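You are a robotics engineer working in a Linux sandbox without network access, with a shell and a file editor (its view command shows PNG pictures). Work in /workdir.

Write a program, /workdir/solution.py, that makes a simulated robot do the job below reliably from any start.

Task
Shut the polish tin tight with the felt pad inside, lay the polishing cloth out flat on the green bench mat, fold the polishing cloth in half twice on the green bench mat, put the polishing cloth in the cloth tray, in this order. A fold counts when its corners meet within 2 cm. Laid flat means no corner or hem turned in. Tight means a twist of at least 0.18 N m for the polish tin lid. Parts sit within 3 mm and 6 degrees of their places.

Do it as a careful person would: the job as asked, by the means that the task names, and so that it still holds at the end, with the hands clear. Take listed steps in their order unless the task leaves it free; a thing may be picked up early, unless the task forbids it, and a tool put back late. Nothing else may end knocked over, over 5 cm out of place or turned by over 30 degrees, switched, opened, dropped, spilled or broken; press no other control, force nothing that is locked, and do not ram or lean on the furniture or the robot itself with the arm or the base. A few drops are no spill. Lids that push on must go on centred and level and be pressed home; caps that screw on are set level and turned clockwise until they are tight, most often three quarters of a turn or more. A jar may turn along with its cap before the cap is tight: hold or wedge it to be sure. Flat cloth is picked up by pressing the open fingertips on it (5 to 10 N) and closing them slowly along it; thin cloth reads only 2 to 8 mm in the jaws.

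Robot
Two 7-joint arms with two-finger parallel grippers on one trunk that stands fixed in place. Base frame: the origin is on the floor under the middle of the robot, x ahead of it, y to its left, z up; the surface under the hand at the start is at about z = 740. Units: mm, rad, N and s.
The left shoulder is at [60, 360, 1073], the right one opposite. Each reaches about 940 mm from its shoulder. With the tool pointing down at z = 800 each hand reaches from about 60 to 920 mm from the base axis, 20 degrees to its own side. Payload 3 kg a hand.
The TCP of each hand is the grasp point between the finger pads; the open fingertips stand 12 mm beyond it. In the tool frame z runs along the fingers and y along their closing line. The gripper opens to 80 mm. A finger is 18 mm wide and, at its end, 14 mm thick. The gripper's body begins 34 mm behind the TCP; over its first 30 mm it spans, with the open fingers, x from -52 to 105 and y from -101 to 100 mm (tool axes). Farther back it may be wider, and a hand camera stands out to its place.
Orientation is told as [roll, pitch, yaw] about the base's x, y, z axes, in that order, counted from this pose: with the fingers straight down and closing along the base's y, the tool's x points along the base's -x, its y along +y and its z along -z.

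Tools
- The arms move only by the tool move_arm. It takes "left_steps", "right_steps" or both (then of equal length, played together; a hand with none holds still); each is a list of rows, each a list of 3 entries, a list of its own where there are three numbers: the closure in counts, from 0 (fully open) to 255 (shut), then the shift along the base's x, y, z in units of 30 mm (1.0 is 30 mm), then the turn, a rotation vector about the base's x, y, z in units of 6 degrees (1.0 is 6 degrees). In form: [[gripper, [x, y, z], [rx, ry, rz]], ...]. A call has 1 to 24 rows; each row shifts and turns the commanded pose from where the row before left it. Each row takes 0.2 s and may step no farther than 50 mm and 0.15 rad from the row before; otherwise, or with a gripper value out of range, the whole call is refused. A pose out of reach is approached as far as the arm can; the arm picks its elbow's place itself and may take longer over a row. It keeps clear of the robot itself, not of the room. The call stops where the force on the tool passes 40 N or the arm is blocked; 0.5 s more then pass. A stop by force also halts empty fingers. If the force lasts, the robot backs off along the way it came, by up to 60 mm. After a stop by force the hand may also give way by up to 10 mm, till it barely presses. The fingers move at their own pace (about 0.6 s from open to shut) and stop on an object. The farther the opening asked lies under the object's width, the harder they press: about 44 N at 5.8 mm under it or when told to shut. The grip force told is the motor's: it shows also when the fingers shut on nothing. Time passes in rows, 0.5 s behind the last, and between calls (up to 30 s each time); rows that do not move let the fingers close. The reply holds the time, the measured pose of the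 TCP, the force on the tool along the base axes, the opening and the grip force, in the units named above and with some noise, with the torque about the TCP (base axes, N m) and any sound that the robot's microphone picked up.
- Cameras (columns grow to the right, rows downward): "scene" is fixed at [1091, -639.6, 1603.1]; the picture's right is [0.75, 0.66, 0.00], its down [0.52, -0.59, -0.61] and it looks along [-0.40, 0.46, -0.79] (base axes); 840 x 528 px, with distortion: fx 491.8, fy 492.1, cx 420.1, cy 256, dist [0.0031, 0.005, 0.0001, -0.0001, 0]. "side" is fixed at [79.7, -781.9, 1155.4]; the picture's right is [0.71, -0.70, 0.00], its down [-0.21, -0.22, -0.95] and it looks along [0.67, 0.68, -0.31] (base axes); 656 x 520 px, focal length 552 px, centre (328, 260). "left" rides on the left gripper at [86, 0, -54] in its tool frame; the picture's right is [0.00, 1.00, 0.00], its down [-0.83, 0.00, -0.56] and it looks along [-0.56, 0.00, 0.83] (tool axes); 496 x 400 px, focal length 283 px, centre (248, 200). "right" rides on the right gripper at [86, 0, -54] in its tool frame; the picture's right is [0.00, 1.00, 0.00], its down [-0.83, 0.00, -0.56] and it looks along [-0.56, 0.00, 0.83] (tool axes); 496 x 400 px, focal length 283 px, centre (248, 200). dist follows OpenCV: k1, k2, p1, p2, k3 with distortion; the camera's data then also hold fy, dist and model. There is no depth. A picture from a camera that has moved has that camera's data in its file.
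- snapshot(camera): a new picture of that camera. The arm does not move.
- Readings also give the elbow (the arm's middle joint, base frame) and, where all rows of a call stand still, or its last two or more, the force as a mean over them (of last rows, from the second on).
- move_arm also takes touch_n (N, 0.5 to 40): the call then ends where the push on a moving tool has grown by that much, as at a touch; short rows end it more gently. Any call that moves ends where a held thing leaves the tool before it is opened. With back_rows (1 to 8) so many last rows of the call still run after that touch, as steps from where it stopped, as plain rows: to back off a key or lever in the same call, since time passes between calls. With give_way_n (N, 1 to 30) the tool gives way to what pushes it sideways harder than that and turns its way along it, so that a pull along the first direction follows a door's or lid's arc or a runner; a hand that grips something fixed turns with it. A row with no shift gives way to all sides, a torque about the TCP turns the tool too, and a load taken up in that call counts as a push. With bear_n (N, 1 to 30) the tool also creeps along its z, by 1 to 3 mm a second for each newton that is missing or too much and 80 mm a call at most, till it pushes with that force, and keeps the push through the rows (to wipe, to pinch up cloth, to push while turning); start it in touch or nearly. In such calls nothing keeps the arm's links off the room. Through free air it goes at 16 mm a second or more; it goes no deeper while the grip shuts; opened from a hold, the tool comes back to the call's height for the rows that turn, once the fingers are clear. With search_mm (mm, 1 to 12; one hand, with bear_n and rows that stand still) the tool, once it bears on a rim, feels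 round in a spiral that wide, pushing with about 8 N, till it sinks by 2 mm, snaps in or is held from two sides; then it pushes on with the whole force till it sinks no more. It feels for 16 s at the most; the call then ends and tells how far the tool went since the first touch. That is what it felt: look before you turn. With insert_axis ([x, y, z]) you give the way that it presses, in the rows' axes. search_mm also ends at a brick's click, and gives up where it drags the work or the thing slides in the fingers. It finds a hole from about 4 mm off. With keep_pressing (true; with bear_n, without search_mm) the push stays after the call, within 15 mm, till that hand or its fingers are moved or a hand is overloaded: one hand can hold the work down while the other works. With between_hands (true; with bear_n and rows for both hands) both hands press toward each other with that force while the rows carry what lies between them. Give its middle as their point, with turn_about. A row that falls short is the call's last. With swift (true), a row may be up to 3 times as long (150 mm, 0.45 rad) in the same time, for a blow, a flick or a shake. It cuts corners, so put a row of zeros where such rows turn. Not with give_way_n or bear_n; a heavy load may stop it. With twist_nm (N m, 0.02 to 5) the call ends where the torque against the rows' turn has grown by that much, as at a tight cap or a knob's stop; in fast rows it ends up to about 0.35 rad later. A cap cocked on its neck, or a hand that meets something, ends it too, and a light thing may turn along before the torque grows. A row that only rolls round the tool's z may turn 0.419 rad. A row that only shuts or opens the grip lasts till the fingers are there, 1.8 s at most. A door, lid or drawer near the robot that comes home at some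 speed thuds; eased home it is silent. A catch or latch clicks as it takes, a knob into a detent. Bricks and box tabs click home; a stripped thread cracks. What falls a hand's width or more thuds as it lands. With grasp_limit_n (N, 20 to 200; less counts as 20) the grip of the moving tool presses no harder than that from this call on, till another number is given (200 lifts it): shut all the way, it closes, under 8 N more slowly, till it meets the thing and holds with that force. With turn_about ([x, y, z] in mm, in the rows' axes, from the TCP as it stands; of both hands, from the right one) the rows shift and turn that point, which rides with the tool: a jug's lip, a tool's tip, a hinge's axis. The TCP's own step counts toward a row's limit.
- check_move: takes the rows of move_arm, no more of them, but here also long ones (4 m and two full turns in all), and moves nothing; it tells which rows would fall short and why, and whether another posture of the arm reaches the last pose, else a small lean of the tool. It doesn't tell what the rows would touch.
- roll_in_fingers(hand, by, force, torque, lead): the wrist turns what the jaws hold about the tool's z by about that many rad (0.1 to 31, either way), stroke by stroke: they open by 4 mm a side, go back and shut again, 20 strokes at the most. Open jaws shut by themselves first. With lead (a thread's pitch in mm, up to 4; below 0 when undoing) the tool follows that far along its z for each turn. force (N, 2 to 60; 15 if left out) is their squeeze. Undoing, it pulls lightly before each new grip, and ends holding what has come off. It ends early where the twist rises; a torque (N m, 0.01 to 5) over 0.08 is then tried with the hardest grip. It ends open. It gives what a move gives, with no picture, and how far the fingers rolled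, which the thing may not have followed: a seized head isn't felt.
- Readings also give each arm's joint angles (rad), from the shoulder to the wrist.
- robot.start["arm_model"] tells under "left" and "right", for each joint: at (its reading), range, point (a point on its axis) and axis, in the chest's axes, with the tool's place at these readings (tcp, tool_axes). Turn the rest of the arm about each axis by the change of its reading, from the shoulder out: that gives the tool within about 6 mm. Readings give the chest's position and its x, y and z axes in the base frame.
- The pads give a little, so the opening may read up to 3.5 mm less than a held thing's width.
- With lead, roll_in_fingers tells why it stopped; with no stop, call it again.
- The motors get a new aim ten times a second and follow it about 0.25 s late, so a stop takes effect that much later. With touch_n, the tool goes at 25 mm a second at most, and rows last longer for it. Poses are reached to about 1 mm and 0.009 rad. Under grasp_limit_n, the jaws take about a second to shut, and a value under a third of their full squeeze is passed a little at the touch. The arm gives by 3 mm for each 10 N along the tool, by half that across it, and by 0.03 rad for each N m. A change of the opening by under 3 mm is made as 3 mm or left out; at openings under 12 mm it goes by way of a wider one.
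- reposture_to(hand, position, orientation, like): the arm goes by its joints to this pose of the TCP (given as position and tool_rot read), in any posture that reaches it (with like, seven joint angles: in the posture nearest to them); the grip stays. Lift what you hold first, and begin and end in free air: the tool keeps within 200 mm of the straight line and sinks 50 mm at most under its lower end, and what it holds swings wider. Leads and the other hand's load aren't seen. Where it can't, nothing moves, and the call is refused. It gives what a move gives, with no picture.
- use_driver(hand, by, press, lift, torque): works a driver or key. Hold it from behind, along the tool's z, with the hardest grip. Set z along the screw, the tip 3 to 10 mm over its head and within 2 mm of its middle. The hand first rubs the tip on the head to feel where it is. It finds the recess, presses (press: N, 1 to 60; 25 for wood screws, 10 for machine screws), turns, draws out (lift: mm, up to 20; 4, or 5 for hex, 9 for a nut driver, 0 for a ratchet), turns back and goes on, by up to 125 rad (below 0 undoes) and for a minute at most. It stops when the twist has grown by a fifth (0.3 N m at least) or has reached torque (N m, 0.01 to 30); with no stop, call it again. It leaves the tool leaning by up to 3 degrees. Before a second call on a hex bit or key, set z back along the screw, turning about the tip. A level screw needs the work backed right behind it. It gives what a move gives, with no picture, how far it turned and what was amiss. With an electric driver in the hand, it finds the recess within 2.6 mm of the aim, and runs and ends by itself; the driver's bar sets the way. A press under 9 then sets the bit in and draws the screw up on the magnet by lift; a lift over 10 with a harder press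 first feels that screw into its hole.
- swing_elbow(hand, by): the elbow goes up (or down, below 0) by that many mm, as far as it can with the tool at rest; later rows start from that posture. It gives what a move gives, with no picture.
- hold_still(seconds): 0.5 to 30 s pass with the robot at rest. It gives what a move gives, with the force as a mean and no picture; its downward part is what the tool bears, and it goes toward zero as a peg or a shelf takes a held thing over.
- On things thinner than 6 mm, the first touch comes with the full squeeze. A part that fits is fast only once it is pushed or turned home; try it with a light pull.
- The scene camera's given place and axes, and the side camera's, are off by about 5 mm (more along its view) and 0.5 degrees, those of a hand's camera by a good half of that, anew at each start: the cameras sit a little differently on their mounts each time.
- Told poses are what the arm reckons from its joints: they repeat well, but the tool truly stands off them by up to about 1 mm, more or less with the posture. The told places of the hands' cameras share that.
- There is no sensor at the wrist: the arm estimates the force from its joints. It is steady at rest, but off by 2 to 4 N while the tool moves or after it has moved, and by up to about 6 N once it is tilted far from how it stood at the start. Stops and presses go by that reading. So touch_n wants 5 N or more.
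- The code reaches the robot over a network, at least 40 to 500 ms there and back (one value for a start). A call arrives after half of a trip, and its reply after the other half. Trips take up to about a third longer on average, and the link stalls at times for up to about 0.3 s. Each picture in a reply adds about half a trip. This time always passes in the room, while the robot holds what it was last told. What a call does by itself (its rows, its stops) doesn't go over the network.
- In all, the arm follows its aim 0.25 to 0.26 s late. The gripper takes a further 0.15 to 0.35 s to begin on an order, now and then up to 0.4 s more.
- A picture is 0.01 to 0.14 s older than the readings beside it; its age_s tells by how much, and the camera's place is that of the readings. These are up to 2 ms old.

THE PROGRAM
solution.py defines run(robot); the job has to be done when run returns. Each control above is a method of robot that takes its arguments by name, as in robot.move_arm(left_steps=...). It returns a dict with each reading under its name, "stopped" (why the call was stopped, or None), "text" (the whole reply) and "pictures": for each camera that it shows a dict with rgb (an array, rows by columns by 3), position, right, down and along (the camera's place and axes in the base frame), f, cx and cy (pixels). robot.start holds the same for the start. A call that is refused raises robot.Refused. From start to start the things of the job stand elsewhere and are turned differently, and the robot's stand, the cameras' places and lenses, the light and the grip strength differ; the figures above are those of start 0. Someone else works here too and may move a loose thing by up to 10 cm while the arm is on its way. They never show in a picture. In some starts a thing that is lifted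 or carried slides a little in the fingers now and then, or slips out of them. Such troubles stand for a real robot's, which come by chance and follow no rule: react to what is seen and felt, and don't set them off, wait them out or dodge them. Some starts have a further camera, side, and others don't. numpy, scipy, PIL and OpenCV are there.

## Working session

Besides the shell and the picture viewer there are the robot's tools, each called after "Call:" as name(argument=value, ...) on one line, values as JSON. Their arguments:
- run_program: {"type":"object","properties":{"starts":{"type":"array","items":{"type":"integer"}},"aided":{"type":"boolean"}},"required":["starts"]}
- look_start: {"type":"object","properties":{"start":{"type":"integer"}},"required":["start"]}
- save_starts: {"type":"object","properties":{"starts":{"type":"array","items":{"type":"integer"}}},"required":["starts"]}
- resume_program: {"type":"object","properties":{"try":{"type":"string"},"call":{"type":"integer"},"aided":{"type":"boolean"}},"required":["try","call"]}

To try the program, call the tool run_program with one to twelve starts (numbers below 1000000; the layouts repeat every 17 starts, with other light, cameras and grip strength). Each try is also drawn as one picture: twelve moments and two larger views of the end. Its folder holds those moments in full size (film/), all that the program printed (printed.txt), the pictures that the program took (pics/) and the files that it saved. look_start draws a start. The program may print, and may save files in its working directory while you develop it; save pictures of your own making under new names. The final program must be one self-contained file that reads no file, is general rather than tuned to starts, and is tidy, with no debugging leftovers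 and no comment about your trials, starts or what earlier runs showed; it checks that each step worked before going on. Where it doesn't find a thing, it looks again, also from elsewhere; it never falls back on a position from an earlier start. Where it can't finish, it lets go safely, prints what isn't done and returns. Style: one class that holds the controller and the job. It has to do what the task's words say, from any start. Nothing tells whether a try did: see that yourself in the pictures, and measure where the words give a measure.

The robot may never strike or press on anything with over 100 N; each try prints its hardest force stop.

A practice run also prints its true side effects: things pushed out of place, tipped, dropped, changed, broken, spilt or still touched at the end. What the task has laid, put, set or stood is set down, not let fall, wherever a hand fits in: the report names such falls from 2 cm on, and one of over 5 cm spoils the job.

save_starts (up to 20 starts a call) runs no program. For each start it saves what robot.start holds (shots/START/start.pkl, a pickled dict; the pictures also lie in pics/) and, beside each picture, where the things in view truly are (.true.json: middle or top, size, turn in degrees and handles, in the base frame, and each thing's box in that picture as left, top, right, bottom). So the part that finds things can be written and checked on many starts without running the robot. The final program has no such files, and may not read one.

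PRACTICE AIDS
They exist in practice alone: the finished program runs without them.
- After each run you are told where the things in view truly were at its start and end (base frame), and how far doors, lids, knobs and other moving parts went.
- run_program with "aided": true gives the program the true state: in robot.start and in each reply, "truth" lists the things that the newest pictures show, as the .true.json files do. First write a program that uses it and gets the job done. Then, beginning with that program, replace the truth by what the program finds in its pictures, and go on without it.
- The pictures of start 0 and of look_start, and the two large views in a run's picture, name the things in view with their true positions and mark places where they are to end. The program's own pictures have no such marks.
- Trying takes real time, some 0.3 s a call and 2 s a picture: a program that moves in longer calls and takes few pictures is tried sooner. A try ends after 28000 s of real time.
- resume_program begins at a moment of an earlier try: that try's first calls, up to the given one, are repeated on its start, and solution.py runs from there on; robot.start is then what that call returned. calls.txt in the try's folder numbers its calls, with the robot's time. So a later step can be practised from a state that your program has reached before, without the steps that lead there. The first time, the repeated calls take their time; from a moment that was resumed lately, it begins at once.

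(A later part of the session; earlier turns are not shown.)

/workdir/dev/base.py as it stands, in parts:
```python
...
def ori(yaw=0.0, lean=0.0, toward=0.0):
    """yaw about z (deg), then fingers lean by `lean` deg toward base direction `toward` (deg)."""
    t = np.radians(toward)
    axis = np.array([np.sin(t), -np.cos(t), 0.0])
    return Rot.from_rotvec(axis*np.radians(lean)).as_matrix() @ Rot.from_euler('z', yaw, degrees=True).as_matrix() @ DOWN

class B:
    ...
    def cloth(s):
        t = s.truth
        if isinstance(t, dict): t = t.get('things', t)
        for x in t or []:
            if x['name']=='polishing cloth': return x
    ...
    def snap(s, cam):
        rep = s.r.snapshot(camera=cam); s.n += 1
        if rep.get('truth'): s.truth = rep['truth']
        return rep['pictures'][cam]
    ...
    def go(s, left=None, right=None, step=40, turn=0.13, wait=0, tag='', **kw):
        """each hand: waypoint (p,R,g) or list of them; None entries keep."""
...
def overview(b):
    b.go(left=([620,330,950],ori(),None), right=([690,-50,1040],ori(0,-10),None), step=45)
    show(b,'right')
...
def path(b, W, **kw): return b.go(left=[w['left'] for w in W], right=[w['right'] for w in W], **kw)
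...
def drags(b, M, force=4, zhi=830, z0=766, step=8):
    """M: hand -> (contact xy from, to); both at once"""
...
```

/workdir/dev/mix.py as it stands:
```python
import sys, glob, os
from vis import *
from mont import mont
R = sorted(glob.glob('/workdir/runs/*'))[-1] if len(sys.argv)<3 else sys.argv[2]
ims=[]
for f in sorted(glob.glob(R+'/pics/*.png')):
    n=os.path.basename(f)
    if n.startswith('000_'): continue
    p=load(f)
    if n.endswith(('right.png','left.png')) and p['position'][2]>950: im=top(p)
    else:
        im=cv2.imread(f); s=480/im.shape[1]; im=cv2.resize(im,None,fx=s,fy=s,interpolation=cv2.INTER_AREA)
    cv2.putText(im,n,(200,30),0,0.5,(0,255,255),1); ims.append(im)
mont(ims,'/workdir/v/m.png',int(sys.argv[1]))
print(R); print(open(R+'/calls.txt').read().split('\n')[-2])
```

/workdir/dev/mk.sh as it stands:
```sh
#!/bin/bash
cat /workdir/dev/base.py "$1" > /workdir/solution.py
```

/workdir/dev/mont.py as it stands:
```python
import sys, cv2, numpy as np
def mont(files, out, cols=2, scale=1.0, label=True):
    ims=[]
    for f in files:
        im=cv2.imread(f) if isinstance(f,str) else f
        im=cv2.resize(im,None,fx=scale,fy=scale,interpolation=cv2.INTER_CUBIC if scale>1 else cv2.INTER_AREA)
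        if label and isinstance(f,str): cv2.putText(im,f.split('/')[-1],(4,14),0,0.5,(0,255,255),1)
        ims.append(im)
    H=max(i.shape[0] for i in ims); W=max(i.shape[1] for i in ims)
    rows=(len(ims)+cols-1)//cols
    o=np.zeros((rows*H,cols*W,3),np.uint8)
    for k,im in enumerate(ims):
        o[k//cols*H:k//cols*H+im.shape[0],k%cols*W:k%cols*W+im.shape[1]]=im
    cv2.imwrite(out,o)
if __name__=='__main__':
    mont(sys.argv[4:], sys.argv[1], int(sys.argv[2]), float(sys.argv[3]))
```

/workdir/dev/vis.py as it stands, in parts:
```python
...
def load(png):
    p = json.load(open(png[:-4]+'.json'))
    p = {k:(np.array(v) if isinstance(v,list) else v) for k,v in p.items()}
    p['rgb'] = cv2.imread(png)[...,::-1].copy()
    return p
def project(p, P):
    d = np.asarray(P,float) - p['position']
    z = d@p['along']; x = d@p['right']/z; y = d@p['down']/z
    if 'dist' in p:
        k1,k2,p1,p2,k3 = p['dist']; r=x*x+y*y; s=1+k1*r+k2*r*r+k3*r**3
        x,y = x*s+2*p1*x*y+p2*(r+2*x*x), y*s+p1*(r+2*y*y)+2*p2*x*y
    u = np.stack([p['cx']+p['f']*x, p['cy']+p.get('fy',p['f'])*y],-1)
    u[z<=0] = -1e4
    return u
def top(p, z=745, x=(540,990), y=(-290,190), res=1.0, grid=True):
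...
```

View /workdir/v/m.png

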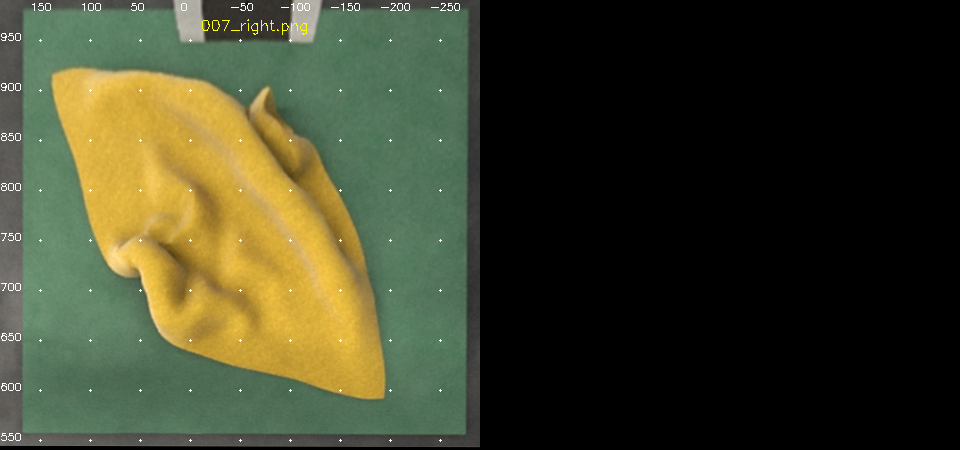

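```bash
cd /workdir/dev && cat >> base.py <<'EOF'
def peek(b, h, tgt, az, dist=150, lean=0):
    """camera looks at tgt from direction az+180"""
    R = ori(az, lean, az)
    view = R@np.array([-0.56,0,0.83]); cam = np.array(tgt,float)-view*dist
    p = cam - R@np.array([86,0,-54.])
    b.go(**{h:(p,R,0)}, wait=3); b.snap(h)
EOF
cat > e40.py <<'EOF'
def run(robot):
    b = B(robot); b.quiet=True
    b.go(right=([690,-250,900],ori(),0))
    peek(b,'left',[690,20,750],-40,190,20)
    peek(b,'left',[690,20,750],-90,190,10)
    b.go(left=([620,330,950],ori(),0))
    peek(b,'right',[850,-100,750],60,190,15)
    peek(b,'right',[850,-100,750],100,190,5)
EOF
./mk.sh e40.py
```

```text
(no output)
```

Call:
resume_program(try="runs/047_start0", call=6, aided=true)

```text
start 0: the program ran to its end; ended at 28 s after 10 calls; force stops 0; side effects: none; picture: runs/048_start0/film.png
truly, at the start (base frame, mm): polish tin middle [675.0, 250.0, 760.0], turned -78.0 degrees; felt pad middle [795.0, 379.0, 746.0], turned -65.0 degrees; polish tin lid middle [816.0, 239.0, 746.0], turned -101.0 degrees; polishing cloth middle [765.0, -29.0, 759.0], its own corners [[660.0, 30.0, 745.0], [696.0, -147.0, 745.0], [853.0, -97.0, 745.0], [822.0, 87.0, 745.0]], 33% lying open; green bench mat top [765.0, -50.0, 744.0], turned -90.0 degrees; cloth tray top [765.0, -415.0, 744.0], turned -90.0 degrees; cloth tray middle [765.0, -415.0, 755.0], turned -90.0 degrees
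truly, at the end (base frame, mm): polish tin middle [675.0, 250.0, 760.0], turned -78.0 degrees; felt pad middle [795.0, 379.0, 746.0], turned -65.0 degrees; polish tin lid middle [816.0, 239.0, 746.0], turned -101.0 degrees; polishing cloth middle [762.0, -29.0, 757.0], its own corners [[660.0, 30.0, 745.0], [591.0, -188.0, 745.0], [853.0, -98.0, 745.0], [908.0, 140.0, 745.0]], 59% lying open; green bench mat top [765.0, -50.0, 744.0], turned -90.0 degrees; cloth tray top [765.0, -415.0, 744.0], turned -90.0 degrees; cloth tray middle [765.0, -415.0, 755.0], turned -90.0 degrees
[9]  t=28.3 real=10 stop=None
     r p=[845.0, -132.3, 849.8] r=[-0.01, -0.143, 1.533] F=[-1.5, 1.9, -0.1] M=[-0.25, 0.03, 0.01] w=79.8 ff=0.1
     right hand out of reach, approached as far as the arm can: row 5 (row 5: the arm is stretched; short by 5.0 mm and 0.105 rad)
```

```bash
cd /workdir/dev && python3 mont.py ../v/m.png 2 1.5 $(ls $(ls -d ../runs/* | tail -1)/pics/*.png | tail -4)
```

```text
(no output)
```

View /workdir/v/m.png

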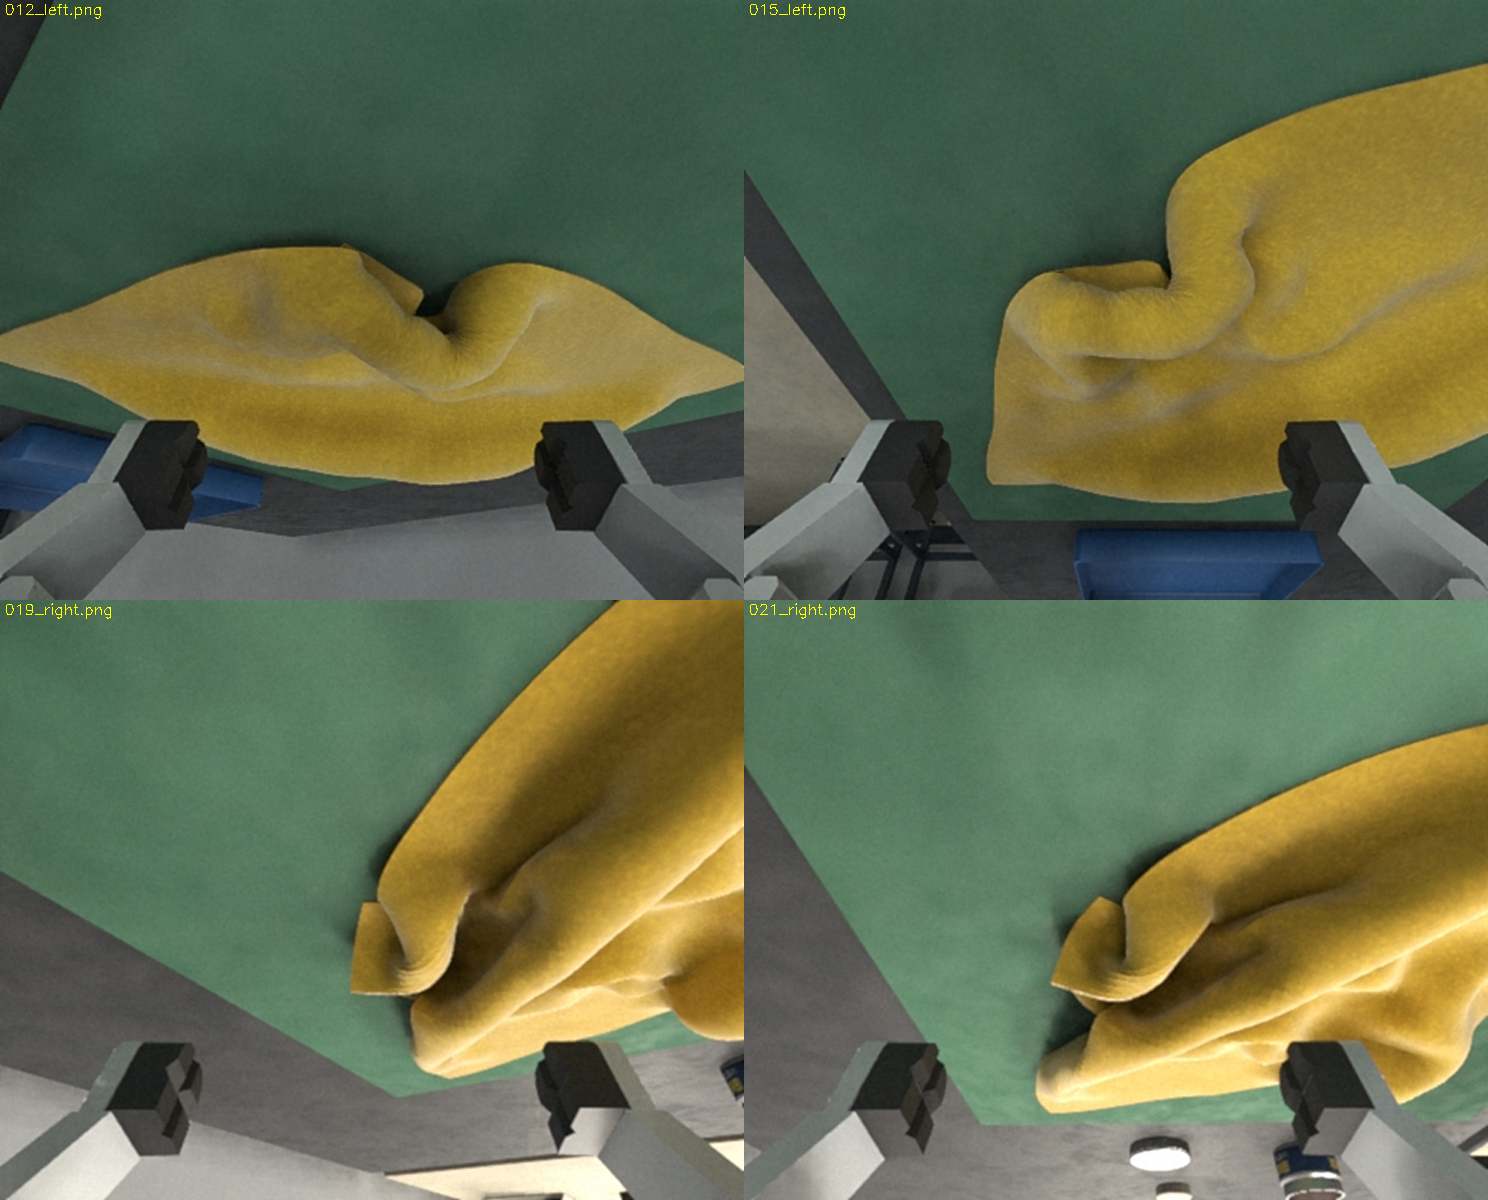

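```bash
cd /workdir/dev && cat > e41.py <<'EOF'
def run(robot):
    b = B(robot); b.quiet=True
    b.go(right=([690,-200,900],ori(),None))
    drags(b,{'right':([790,-70],[715,5])},zhi=840,force=7)
    overview(b)
    drags(b,{'right':([700,0],[790,-90])},zhi=840,force=7)
    overview(b)
EOF
./mk.sh e41.py
```

```text
(no output)
```

Call:
resume_program(try="runs/047_start0", call=6, aided=true)

```text
start 0: the program ran to its end; ended at 34 s after 11 calls; force stops 0; side effects: none; picture: runs/049_start0/film.png
truly, at the start (base frame, mm): polish tin middle [675.0, 250.0, 760.0], turned -78.0 degrees; felt pad middle [795.0, 379.0, 746.0], turned -65.0 degrees; polish tin lid middle [816.0, 239.0, 746.0], turned -101.0 degrees; polishing cloth middle [765.0, -29.0, 759.0], its own corners [[660.0, 30.0, 745.0], [696.0, -147.0, 745.0], [853.0, -97.0, 745.0], [822.0, 87.0, 745.0]], 33% lying open; green bench mat top [765.0, -50.0, 744.0], turned -90.0 degrees; cloth tray top [765.0, -415.0, 744.0], turned -90.0 degrees; cloth tray middle [765.0, -415.0, 755.0], turned -90.0 degrees
truly, at the end (base frame, mm): polish tin middle [675.0, 250.0, 760.0], turned -78.0 degrees; felt pad middle [795.0, 379.0, 746.0], turned -65.0 degrees; polish tin lid middle [816.0, 239.0, 746.0], turned -101.0 degrees; polishing cloth middle [754.0, -21.0, 755.0], its own corners [[659.0, 29.0, 747.0], [616.0, -169.0, 745.0], [851.0, -68.0, 745.0], [904.0, 95.0, 745.0]], 55% lying open; green bench mat top [765.0, -50.0, 744.0], turned -90.0 degrees; cloth tray top [765.0, -415.0, 744.0], turned -90.0 degrees
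   CLOTH {'centre': [735.0, -5.0, 758.0], 'top_z': 793.0, 'own_corners': [[658.0, 29.0, 745.0], [618.0, -172.0, 745.0], [851.0, -68.0, 745.0], [905.0, 94.0, 745.0]], 'lies_open': 0.49}
   CLOTH {'centre': [754.0, -21.0, 755.0], 'top_z': 787.0, 'own_corners': [[659.0, 29.0, 747.0], [616.0, -169.0, 745.0], [851.0, -68.0, 745.0], [904.0, 95.0, 745.0]], 'lies_open': 0.55}
```

```bash
cd /workdir/dev && python3 mix.py 3
```

```text
/workdir/runs/049_start0
17 34.2 s snapshot
```

View /workdir/v/m.png

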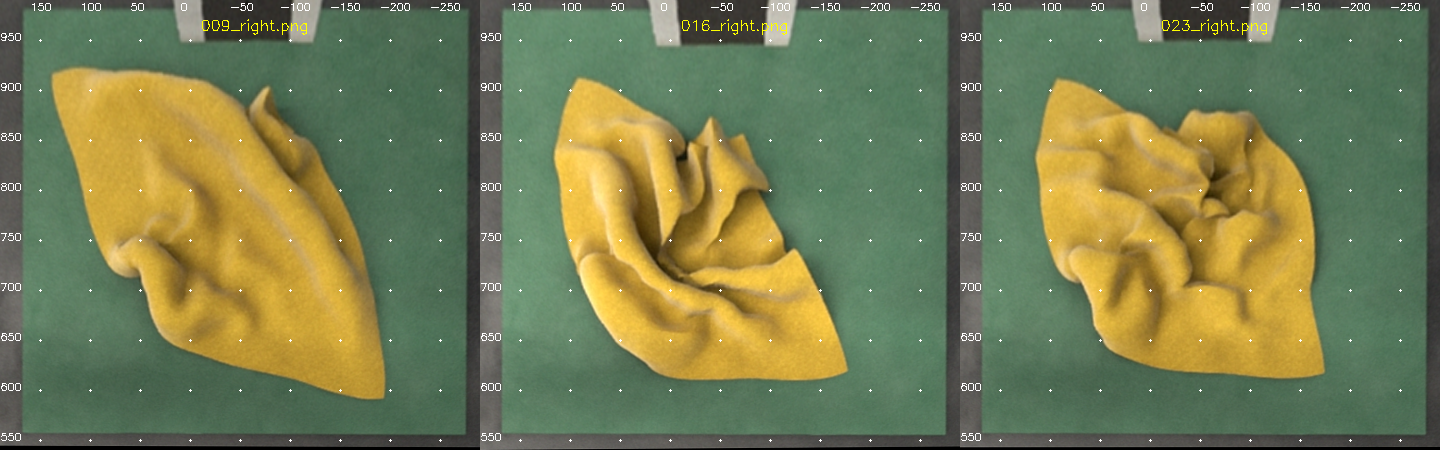

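```bash
cd /workdir/dev && python3 - <<'EOF'
from vis import *
from mont import mont
import glob,os
ims=[]
for r in range(4,16):
    for f in sorted(glob.glob(f'../runs/{r:03d}_start0/pics/*right.png')):
        if os.path.basename(f).startswith('000_'): continue
        p=load(f)
        if p['position'][2]>1020 and p['along'][2]<-0.88 and abs(p['position'][1]+50)<30:
            im=top(p,res=1.4); cv2.putText(im,f'{r} '+os.path.basename(f),(120,25),0,0.45,(0,255,255),1); ims.append(im)
print(len(ims)); mont(ims[:20],'../v/m.png',5)
EOF
cat e5.py e6.py
```

```text
16
def run(robot):
    b = B(robot)
    pinch(b, {'left': ([657,8], ori(-65))}, rows=4, w=34)
    b.go(left=([657,20,790], None, None), step=15)
    b.snap('left'); show(b)
    if b.last['left_grip_width']<1: return
    b.go(left=([700,60,1080], ori(), None), right=([700,-160,1080], None, None), step=30)
    b.snap('side')
    b.go(left=([700,110,1080], None, None), right=([700,-210,1080], None, None), step=3, touch_n=5)
    show(b); b.snap('side')
def run(robot):
    b = B(robot)
    yl, yr = -50+117, -50-117
    def both(x, z, lean): return dict(left=([x,yl,z], ori(0,lean), None), right=([x,yr,z], ori(0,lean), None))
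    b.go(**both(880,1075,38), step=25, wait=5)
    show(b,'side')
    W = [both(880,1045,38), both(850,1010,34), both(740,900,18), both(640,800,4), both(595,768,0), both(590,762,0)]
    b.go(left=[w['left'] for w in W[:3]], right=[w['right'] for w in W[:3]], step=20)
    show(b,'side')
    b.go(left=[w['left'] for w in W[3:]], right=[w['right'] for w in W[3:]], step=20)
    show(b,'side')
    b.go(left=(None,None,cnt(40)), right=(None,None,cnt(40)), wait=2)
    b.go(left=([590,yl+10,850],None,None), right=([590,yr-10,850],None,None))
    b.go(left=([600,300,1000],None,0), right=([700,-50,1050],ori(0,-10),0))
    show(b,'right'); b.snap('scene')
```

View /workdir/v/m.png

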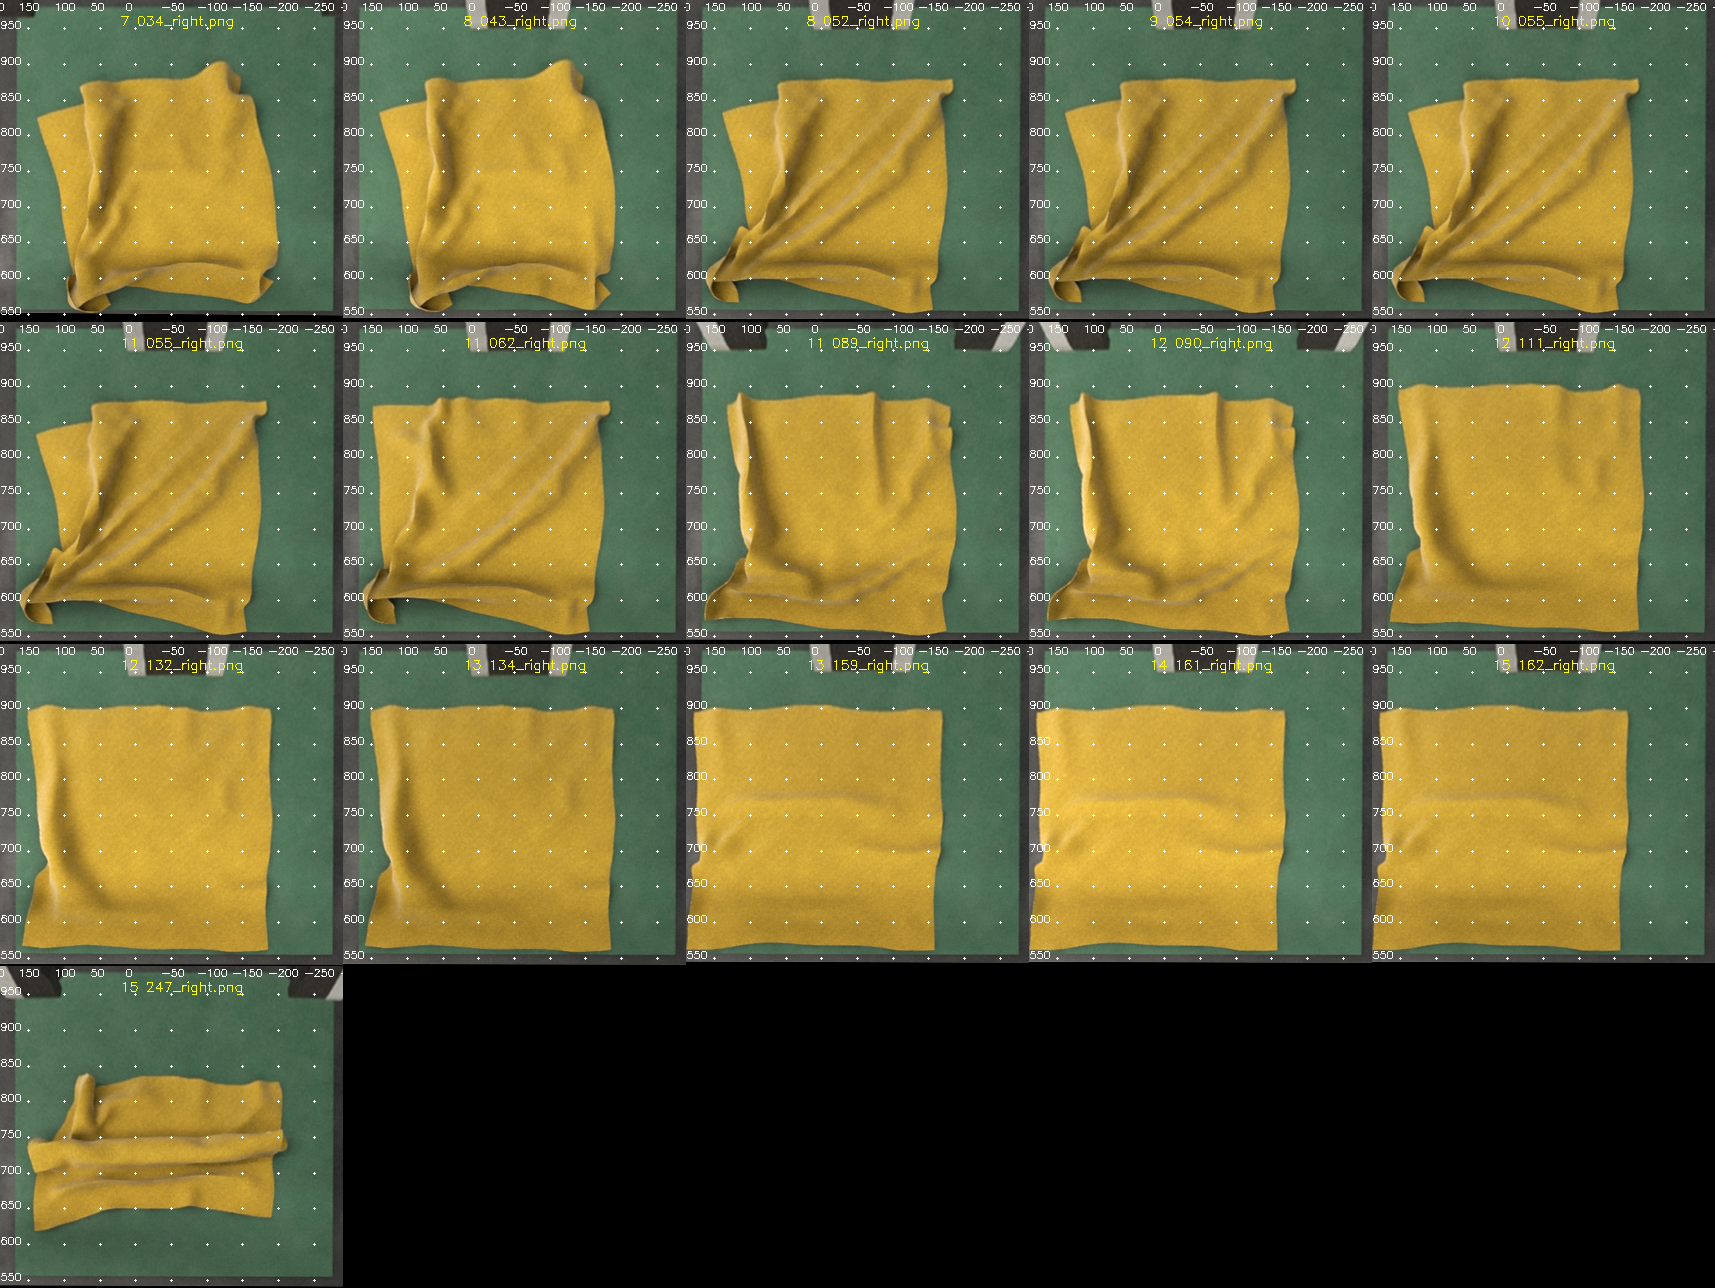

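```bash
cd /workdir/dev && cat > e42.py <<'EOF'
def run(robot):
    b = B(robot); b.quiet=True
    b.go(left=([700,250,900],ori(),None),right=([690,-200,900],ori(),None))
    drags(b,{'right':([707,-136],[715,-245]),'left':([814,72],[820,165])},zhi=840,force=7)
    overview(b)
    b.go(right=([780,-50,1000],ori(0,-25),None)); b.snap('right')
EOF
./mk.sh e42.py
```

```text
(no output)
```

Call:
run_program(starts=[0], aided=true)

```text
start 0: the program ran to its end; ended at 15 s after 8 calls; force stops 0; side effects: none; picture: runs/050_start0/film.png
truly, at the start (base frame, mm): polish tin middle [675.0, 250.0, 760.0], turned -78.0 degrees; felt pad middle [795.0, 379.0, 746.0], turned -65.0 degrees; polish tin lid middle [816.0, 239.0, 746.0], turned -101.0 degrees; polishing cloth middle [765.0, -29.0, 759.0], its own corners [[660.0, 30.0, 745.0], [696.0, -147.0, 745.0], [853.0, -97.0, 745.0], [822.0, 87.0, 745.0]], 33% lying open; green bench mat top [765.0, -50.0, 744.0], turned -90.0 degrees; cloth tray top [765.0, -415.0, 744.0], turned -90.0 degrees; cloth tray middle [765.0, -415.0, 755.0], turned -90.0 degrees
truly, at the end (base frame, mm): polish tin middle [675.0, 250.0, 760.0], turned -78.0 degrees; felt pad middle [795.0, 379.0, 746.0], turned -65.0 degrees; polish tin lid middle [816.0, 239.0, 746.0], turned -101.0 degrees; polishing cloth middle [766.0, -36.0, 758.0], its own corners [[660.0, 30.0, 745.0], [711.0, -253.0, 745.0], [853.0, -97.0, 745.0], [834.0, 174.0, 745.0]], 53% lying open; green bench mat top [765.0, -50.0, 744.0], turned -90.0 degrees; cloth tray top [765.0, -415.0, 744.0], turned -90.0 degrees
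   CLOTH {'centre': [766.0, -36.0, 758.0], 'top_z': 796.0, 'own_corners': [[660.0, 30.0, 745.0], [711.0, -253.0, 745.0], [853.0, -97.0, 745.0], [834.0, 174.0, 745.0]], 'lies_open': 0.53}
[7]  t=15.0 real=13 stop=None
     r p=[723.3, -48.6, 1024.9] r=[-0.002, 0.272, 0.003] F=[-0.2, 0.7, 1.3] M=[0.01, 0.0, 0.07] w=0.0 ff=29.4
     right hand out of reach, approached as far as the arm can: row 2 (row 2: the arm is stretched; short by 29.0 mm and 0.07 rad)
```

```bash
cd /workdir/dev && python3 mix.py 3
```

```text
/workdir/runs/050_start0
8 15.0 s snapshot
```

View /workdir/v/m.png

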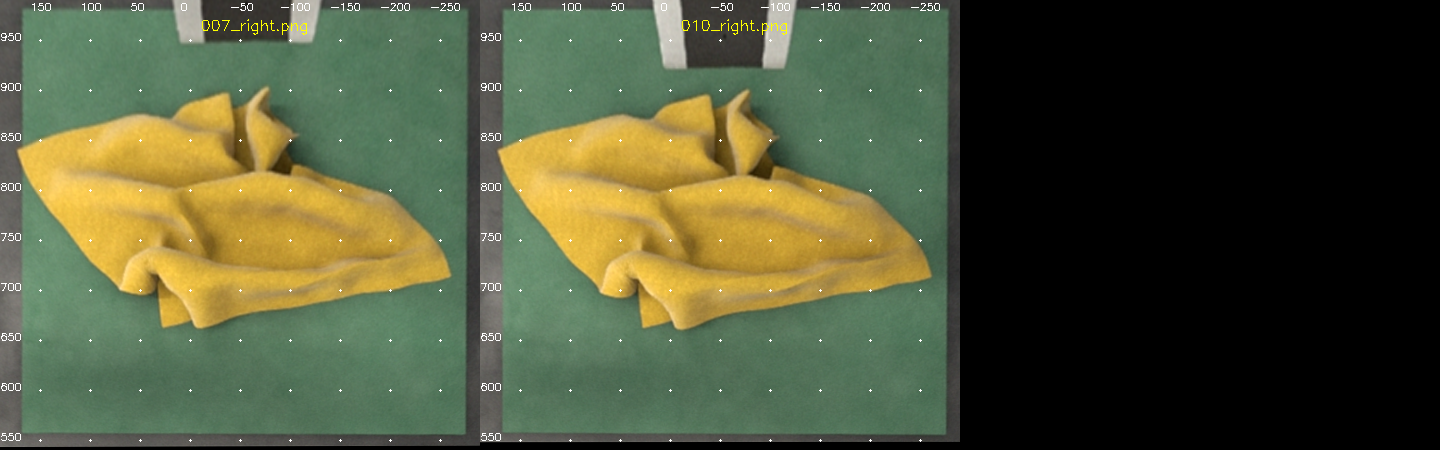

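```bash
cd /workdir/dev && cat > e43.py <<'EOF'
def run(robot):
    b = B(robot); b.quiet=True
    ctr=np.array([742,-30.]); S=ctr+169*np.array([[-1,1],[-1,-1],[1,-1],[1,1.]])
    b.go(right=([720,-200,900],ori(),None))
    drags(b,{'right':([850,-90],[888,-170]),'left':([670,20],[595,112])},zhi=840,force=7)
    overview(b)
    for pair in ((3,1),(0,2)):
        c=np.array(b.cloth()['own_corners'])[:,:2]; M={}
        for h,i in zip(('left','right'),pair):
            a=(c[(i+1)%4]-c[i]); e=(c[i-1]-c[i]); w=a/np.linalg.norm(a)+e/np.linalg.norm(e); w/=np.linalg.norm(w)
            w2=(ctr-S[i])/np.linalg.norm(ctr-S[i])
            M[h]=(c[i]+w*22,S[i]+w2*22)
        b.go(right=([700,-200,900],ori(),None))
        drags(b,M,zhi=830,force=7)
        overview(b)
EOF
./mk.sh e43.py
```

```text
(no output)
```

Call:
resume_program(try="runs/050_start0", call=6, aided=true)

```text
start 0: the program ran to its end; ended at 54 s after 18 calls; force stops 0; side effects: none; picture: runs/051_start0/film.png
truly, at the start (base frame, mm): polish tin middle [675.0, 250.0, 760.0], turned -78.0 degrees; felt pad middle [795.0, 379.0, 746.0], turned -65.0 degrees; polish tin lid middle [816.0, 239.0, 746.0], turned -101.0 degrees; polishing cloth middle [765.0, -29.0, 759.0], its own corners [[660.0, 30.0, 745.0], [696.0, -147.0, 745.0], [853.0, -97.0, 745.0], [822.0, 87.0, 745.0]], 33% lying open; green bench mat top [765.0, -50.0, 744.0], turned -90.0 degrees; cloth tray top [765.0, -415.0, 744.0], turned -90.0 degrees; cloth tray middle [765.0, -415.0, 755.0], turned -90.0 degrees
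truly, at the end (base frame, mm): polish tin middle [675.0, 250.0, 760.0], turned -78.0 degrees; felt pad middle [795.0, 379.0, 746.0], turned -65.0 degrees; polish tin lid middle [816.0, 239.0, 746.0], turned -101.0 degrees; polishing cloth middle [752.0, -30.0, 754.0], its own corners [[659.0, 29.0, 746.0], [591.0, -204.0, 745.0], [849.0, -101.0, 745.0], [902.0, 144.0, 745.0]], 64% lying open; green bench mat top [765.0, -50.0, 744.0], turned -90.0 degrees; cloth tray top [765.0, -415.0, 744.0], turned -90.0 degrees
[2]  t=17.7 real=2 stop=None
     l p=[667.5, 33.2, 845.0] r=[0.0, 0.003, -0.485] F=[0.8, -0.1, 1.3] M=[-0.02, 0.0, 0.1] w=0.0 ff=31.0
     r p=[853.7, -89.1, 839.8] r=[0.003, -0.367, 0.222] F=[0.1, -0.4, 0.7] M=[0.04, 0.06, -0.09] w=0.0 ff=30.2
     left hand out of reach, approached as far as the arm can: row 8 (row 8: the arm would meet the other arm; short by 14.0 mm and 0.017 rad)
   CLOTH {'centre': [766.0, -36.0, 758.0], 'top_z': 796.0, 'own_corners': [[660.0, 30.0, 745.0], [711.0, -253.0, 745.0], [853.0, -97.0, 745.0], [834.0, 174.0, 745.0]], 'lies_open': 0.53}
[9] drag t=35.5 real=16 stop=None
     l p=[896.8, 123.3, 760.7] r=[0.005, -0.455, -0.276] F=[-5.2, 3.8, 7.3] M=[-0.02, -0.06, 0.05] w=0.0 ff=30.7
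     r p=[592.0, -183.8, 758.5] r=[0.003, -0.008, 0.189] F=[5.8, -0.4, 6.3] M=[0.01, 0.19, -0.05] w=0.0 ff=30.8
     left hand out of reach, approached as far as the arm can: row 24 (row 24: the arm is stretched; short by 1.0 mm and 0.0 rad)
   CLOTH {'centre': [752.0, -30.0, 754.0], 'top_z': 790.0, 'own_corners': [[659.0, 29.0, 746.0], [591.0, -204.0, 745.0], [849.0, -101.0, 745.0], [902.0, 144.0, 745.0]], 'lies_open': 0.64}
[14]  t=44.8 real=22 stop=None
     l p=[669.4, 53.2, 844.3] r=[0.002, -0.003, -0.446] F=[-0.3, 0.2, 0.8] M=[-0.1, -0.19, 0.14] w=0.0 ff=31.0
     r p=[835.0, -86.5, 830.2] r=[-0.004, -0.401, 0.209] F=[-0.2, 2.1, 1.0] M=[-0.24, 0.01, -0.15] w=0.0 ff=29.7
     left hand out of reach, approached as far as the arm can: row 8 (row 8: the arm would meet the other arm; short by 41.0 mm and 0.07 rad)
   CLOTH {'centre': [752.0, -30.0, 754.0], 'top_z': 790.0, 'own_corners': [[659.0, 29.0, 746.0], [591.0, -204.0, 745.0], [849.0, -101.0, 745.0], [902.0, 144.0, 745.0]], 'lies_open': 0.64}
```

```bash
cd /workdir/dev && python3 mix.py 4
```

```text
/workdir/runs/051_start0
24 54.4 s snapshot
```

View /workdir/v/m.png

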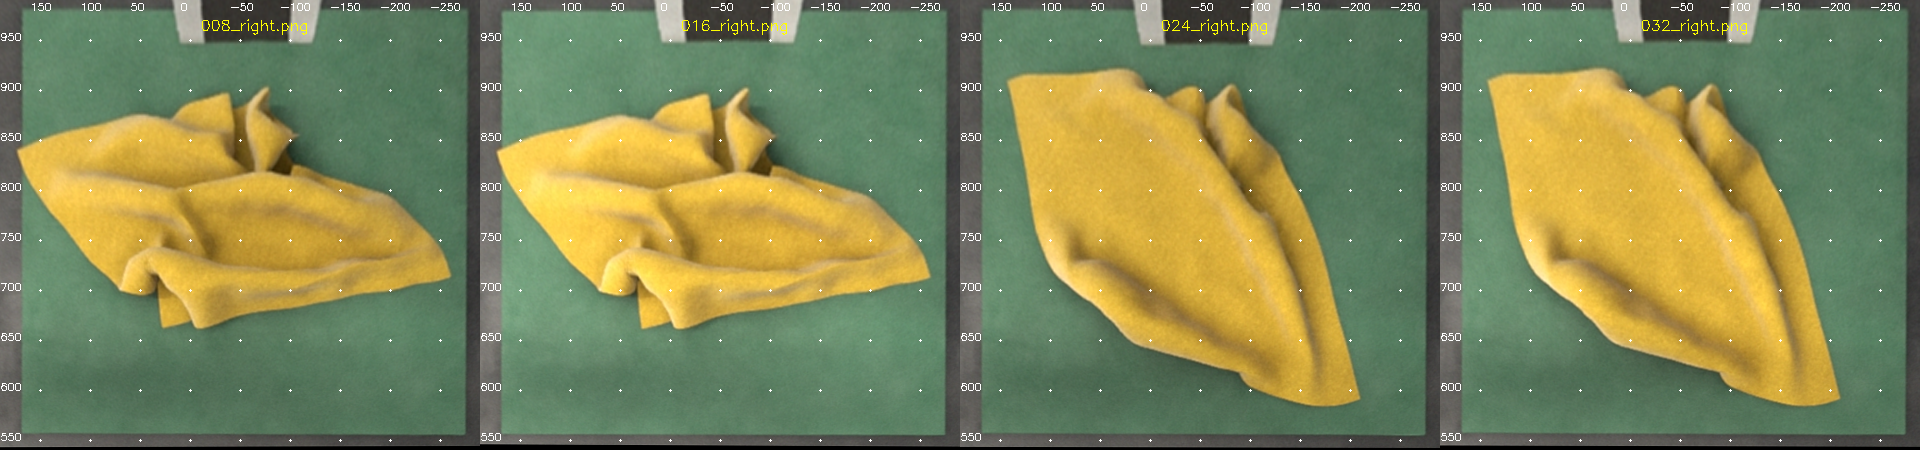

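```bash
cd /workdir/dev && cat > e43.py <<'EOF'
def run(robot):
    b = B(robot); b.quiet=True
    ctr=np.array([742,-30.]); S=ctr+169*np.array([[-1,1],[-1,-1],[1,-1],[1,1.]])
    b.go(right=([720,-200,900],ori(),None))
    drags(b,{'right':([850,-90],[888,-170])},zhi=840,force=7)
    drags(b,{'left':([670,20],[595,112])},zhi=840,force=7)
    overview(b)
    for pair in ((3,1),(0,2)):
        c=np.array(b.cloth()['own_corners'])[:,:2]; M={}
        for h,i in zip(('left','right'),pair):
            a=(c[(i+1)%4]-c[i]); e=(c[i-1]-c[i]); w=a/np.linalg.norm(a)+e/np.linalg.norm(e); w/=np.linalg.norm(w)
            w2=(ctr-S[i])/np.linalg.norm(ctr-S[i])
            M[h]=(c[i]+w*22,S[i]+w2*22)
        b.go(right=([700,-200,900],ori(),None))
        drags(b,M,zhi=830,force=7)
        overview(b)
EOF
./mk.sh e43.py
```

```text
(no output)
```

Call:
resume_program(try="runs/050_start0", call=6, aided=true)

```text
start 0: the program ran to its end; ended at 57 s after 21 calls; force stops 0; side effects: none; picture: runs/052_start0/film.png
truly, at the start (base frame, mm): polish tin middle [675.0, 250.0, 760.0], turned -78.0 degrees; felt pad middle [795.0, 379.0, 746.0], turned -65.0 degrees; polish tin lid middle [816.0, 239.0, 746.0], turned -101.0 degrees; polishing cloth middle [765.0, -29.0, 759.0], its own corners [[660.0, 30.0, 745.0], [696.0, -147.0, 745.0], [853.0, -97.0, 745.0], [822.0, 87.0, 745.0]], 33% lying open; green bench mat top [765.0, -50.0, 744.0], turned -90.0 degrees; cloth tray top [765.0, -415.0, 744.0], turned -90.0 degrees; cloth tray middle [765.0, -415.0, 755.0], turned -90.0 degrees
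truly, at the end (base frame, mm): polish tin middle [675.0, 250.0, 760.0], turned -78.0 degrees; felt pad middle [795.0, 379.0, 746.0], turned -65.0 degrees; polish tin lid middle [816.0, 239.0, 746.0], turned -101.0 degrees; polishing cloth middle [750.0, -29.0, 747.0], its own corners [[577.0, 137.0, 745.0], [586.0, -198.0, 745.0], [907.0, -187.0, 745.0], [902.0, 142.0, 745.0]], 89% lying open; green bench mat top [765.0, -50.0, 744.0], turned -90.0 degrees; cloth tray top [765.0, -415.0, 744.0], turned -90.0 degrees
   CLOTH {'centre': [760.0, -27.0, 753.0], 'top_z': 787.0, 'own_corners': [[591.0, 119.0, 745.0], [666.0, -216.0, 745.0], [893.0, -169.0, 745.0], [852.0, 160.0, 745.0]], 'lies_open': 0.72}
[12] drag t=42.8 real=28 stop=None
     l p=[896.6, 123.7, 760.9] r=[0.0, -0.459, -0.276] F=[-0.1, 1.1, 3.9] M=[0.03, -0.26, 0.17] w=0.0 ff=30.9
     r p=[591.5, -184.2, 758.3] r=[-0.003, -0.005, 0.251] F=[5.2, 1.2, 6.7] M=[-0.02, 0.11, 0.0] w=0.0 ff=29.7
     left hand out of reach, approached as far as the arm can: row 18 (row 18: the arm is stretched; short by 1.0 mm and 0.0 rad)
   CLOTH {'centre': [750.0, -29.0, 751.0], 'top_z': 779.0, 'own_corners': [[590.0, 119.0, 745.0], [584.0, -198.0, 745.0], [895.0, -170.0, 745.0], [902.0, 142.0, 745.0]], 'lies_open': 0.81}
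   CLOTH {'centre': [750.0, -29.0, 747.0], 'top_z': 764.0, 'own_corners': [[577.0, 137.0, 745.0], [586.0, -198.0, 745.0], [907.0, -187.0, 745.0], [902.0, 142.0, 745.0]], 'lies_open': 0.89}
```

```bash
cd /workdir/dev && python3 mix.py 4
```

```text
/workdir/runs/052_start0
27 57.1 s snapshot
```

View /workdir/v/m.png

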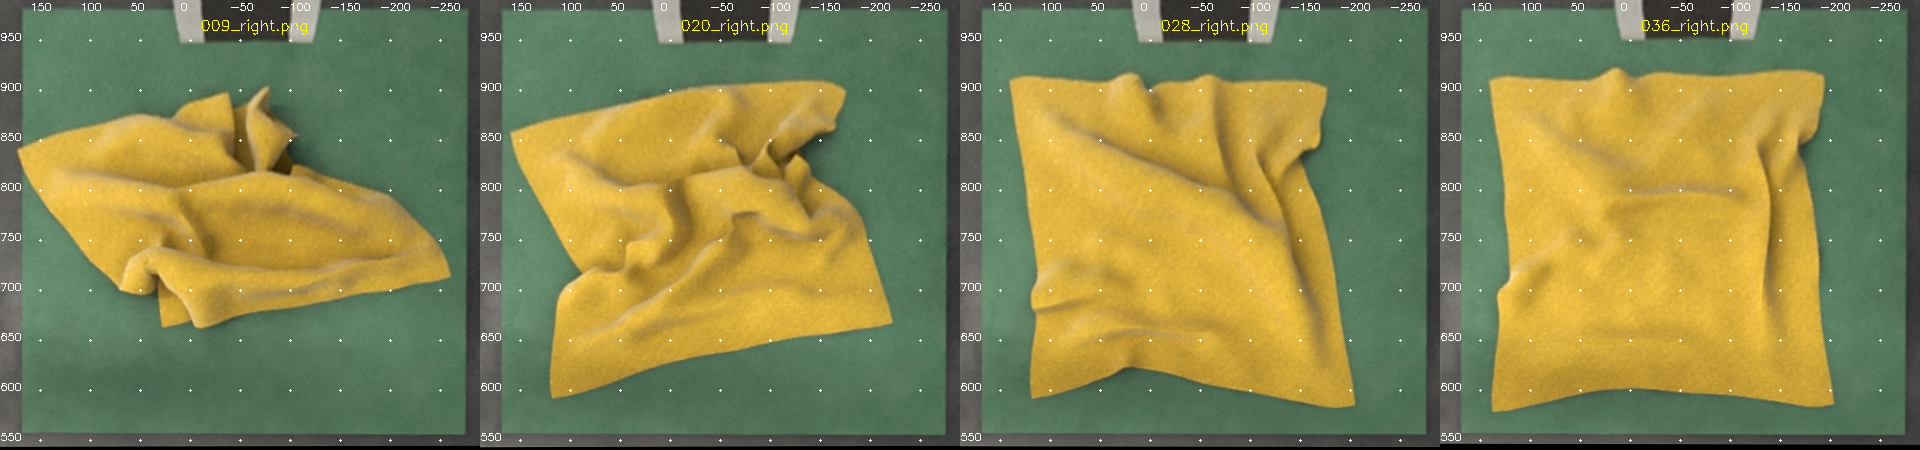

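```bash
cd /workdir/dev && python3 - <<'EOF'
from vis import *
from mont import mont
ims=[]
for s in (0,1,2,3,5,8):
  for h in ('left','right'):
    im=cv2.imread(f'../shots/{s}/pics/000_{h}.png'); p=load(f'../shots/{s}/pics/000_{h}.png')
    if s<3: print(im.shape,{k:v for k,v in p.items() if k not in('rgb','position','right','down','along')})
    c=np.hstack([im[260:400,20:170],im[260:400,326:476]])
    ims.append(cv2.resize(c,None,fx=2,fy=2,interpolation=cv2.INTER_CUBIC))
mont(ims,'../v/m.png',3)
EOF
```

```text
(400, 496, 3) {'f': 283.1, 'cx': 248.0, 'cy': 200.0, 'age_s': 0.026}
(400, 496, 3) {'f': 283.1, 'cx': 248.0, 'cy': 200.0, 'age_s': 0.028}
(400, 496, 3) {'f': 283.1, 'cx': 248.0, 'cy': 200.0, 'age_s': 0.052}
(400, 496, 3) {'f': 283.1, 'cx': 248.0, 'cy': 200.0, 'age_s': 0.025}
(400, 496, 3) {'f': 283.1, 'cx': 248.0, 'cy': 200.0, 'age_s': 0.106}
(400, 496, 3) {'f': 283.1, 'cx': 248.0, 'cy': 200.0, 'age_s': 0.113}
```

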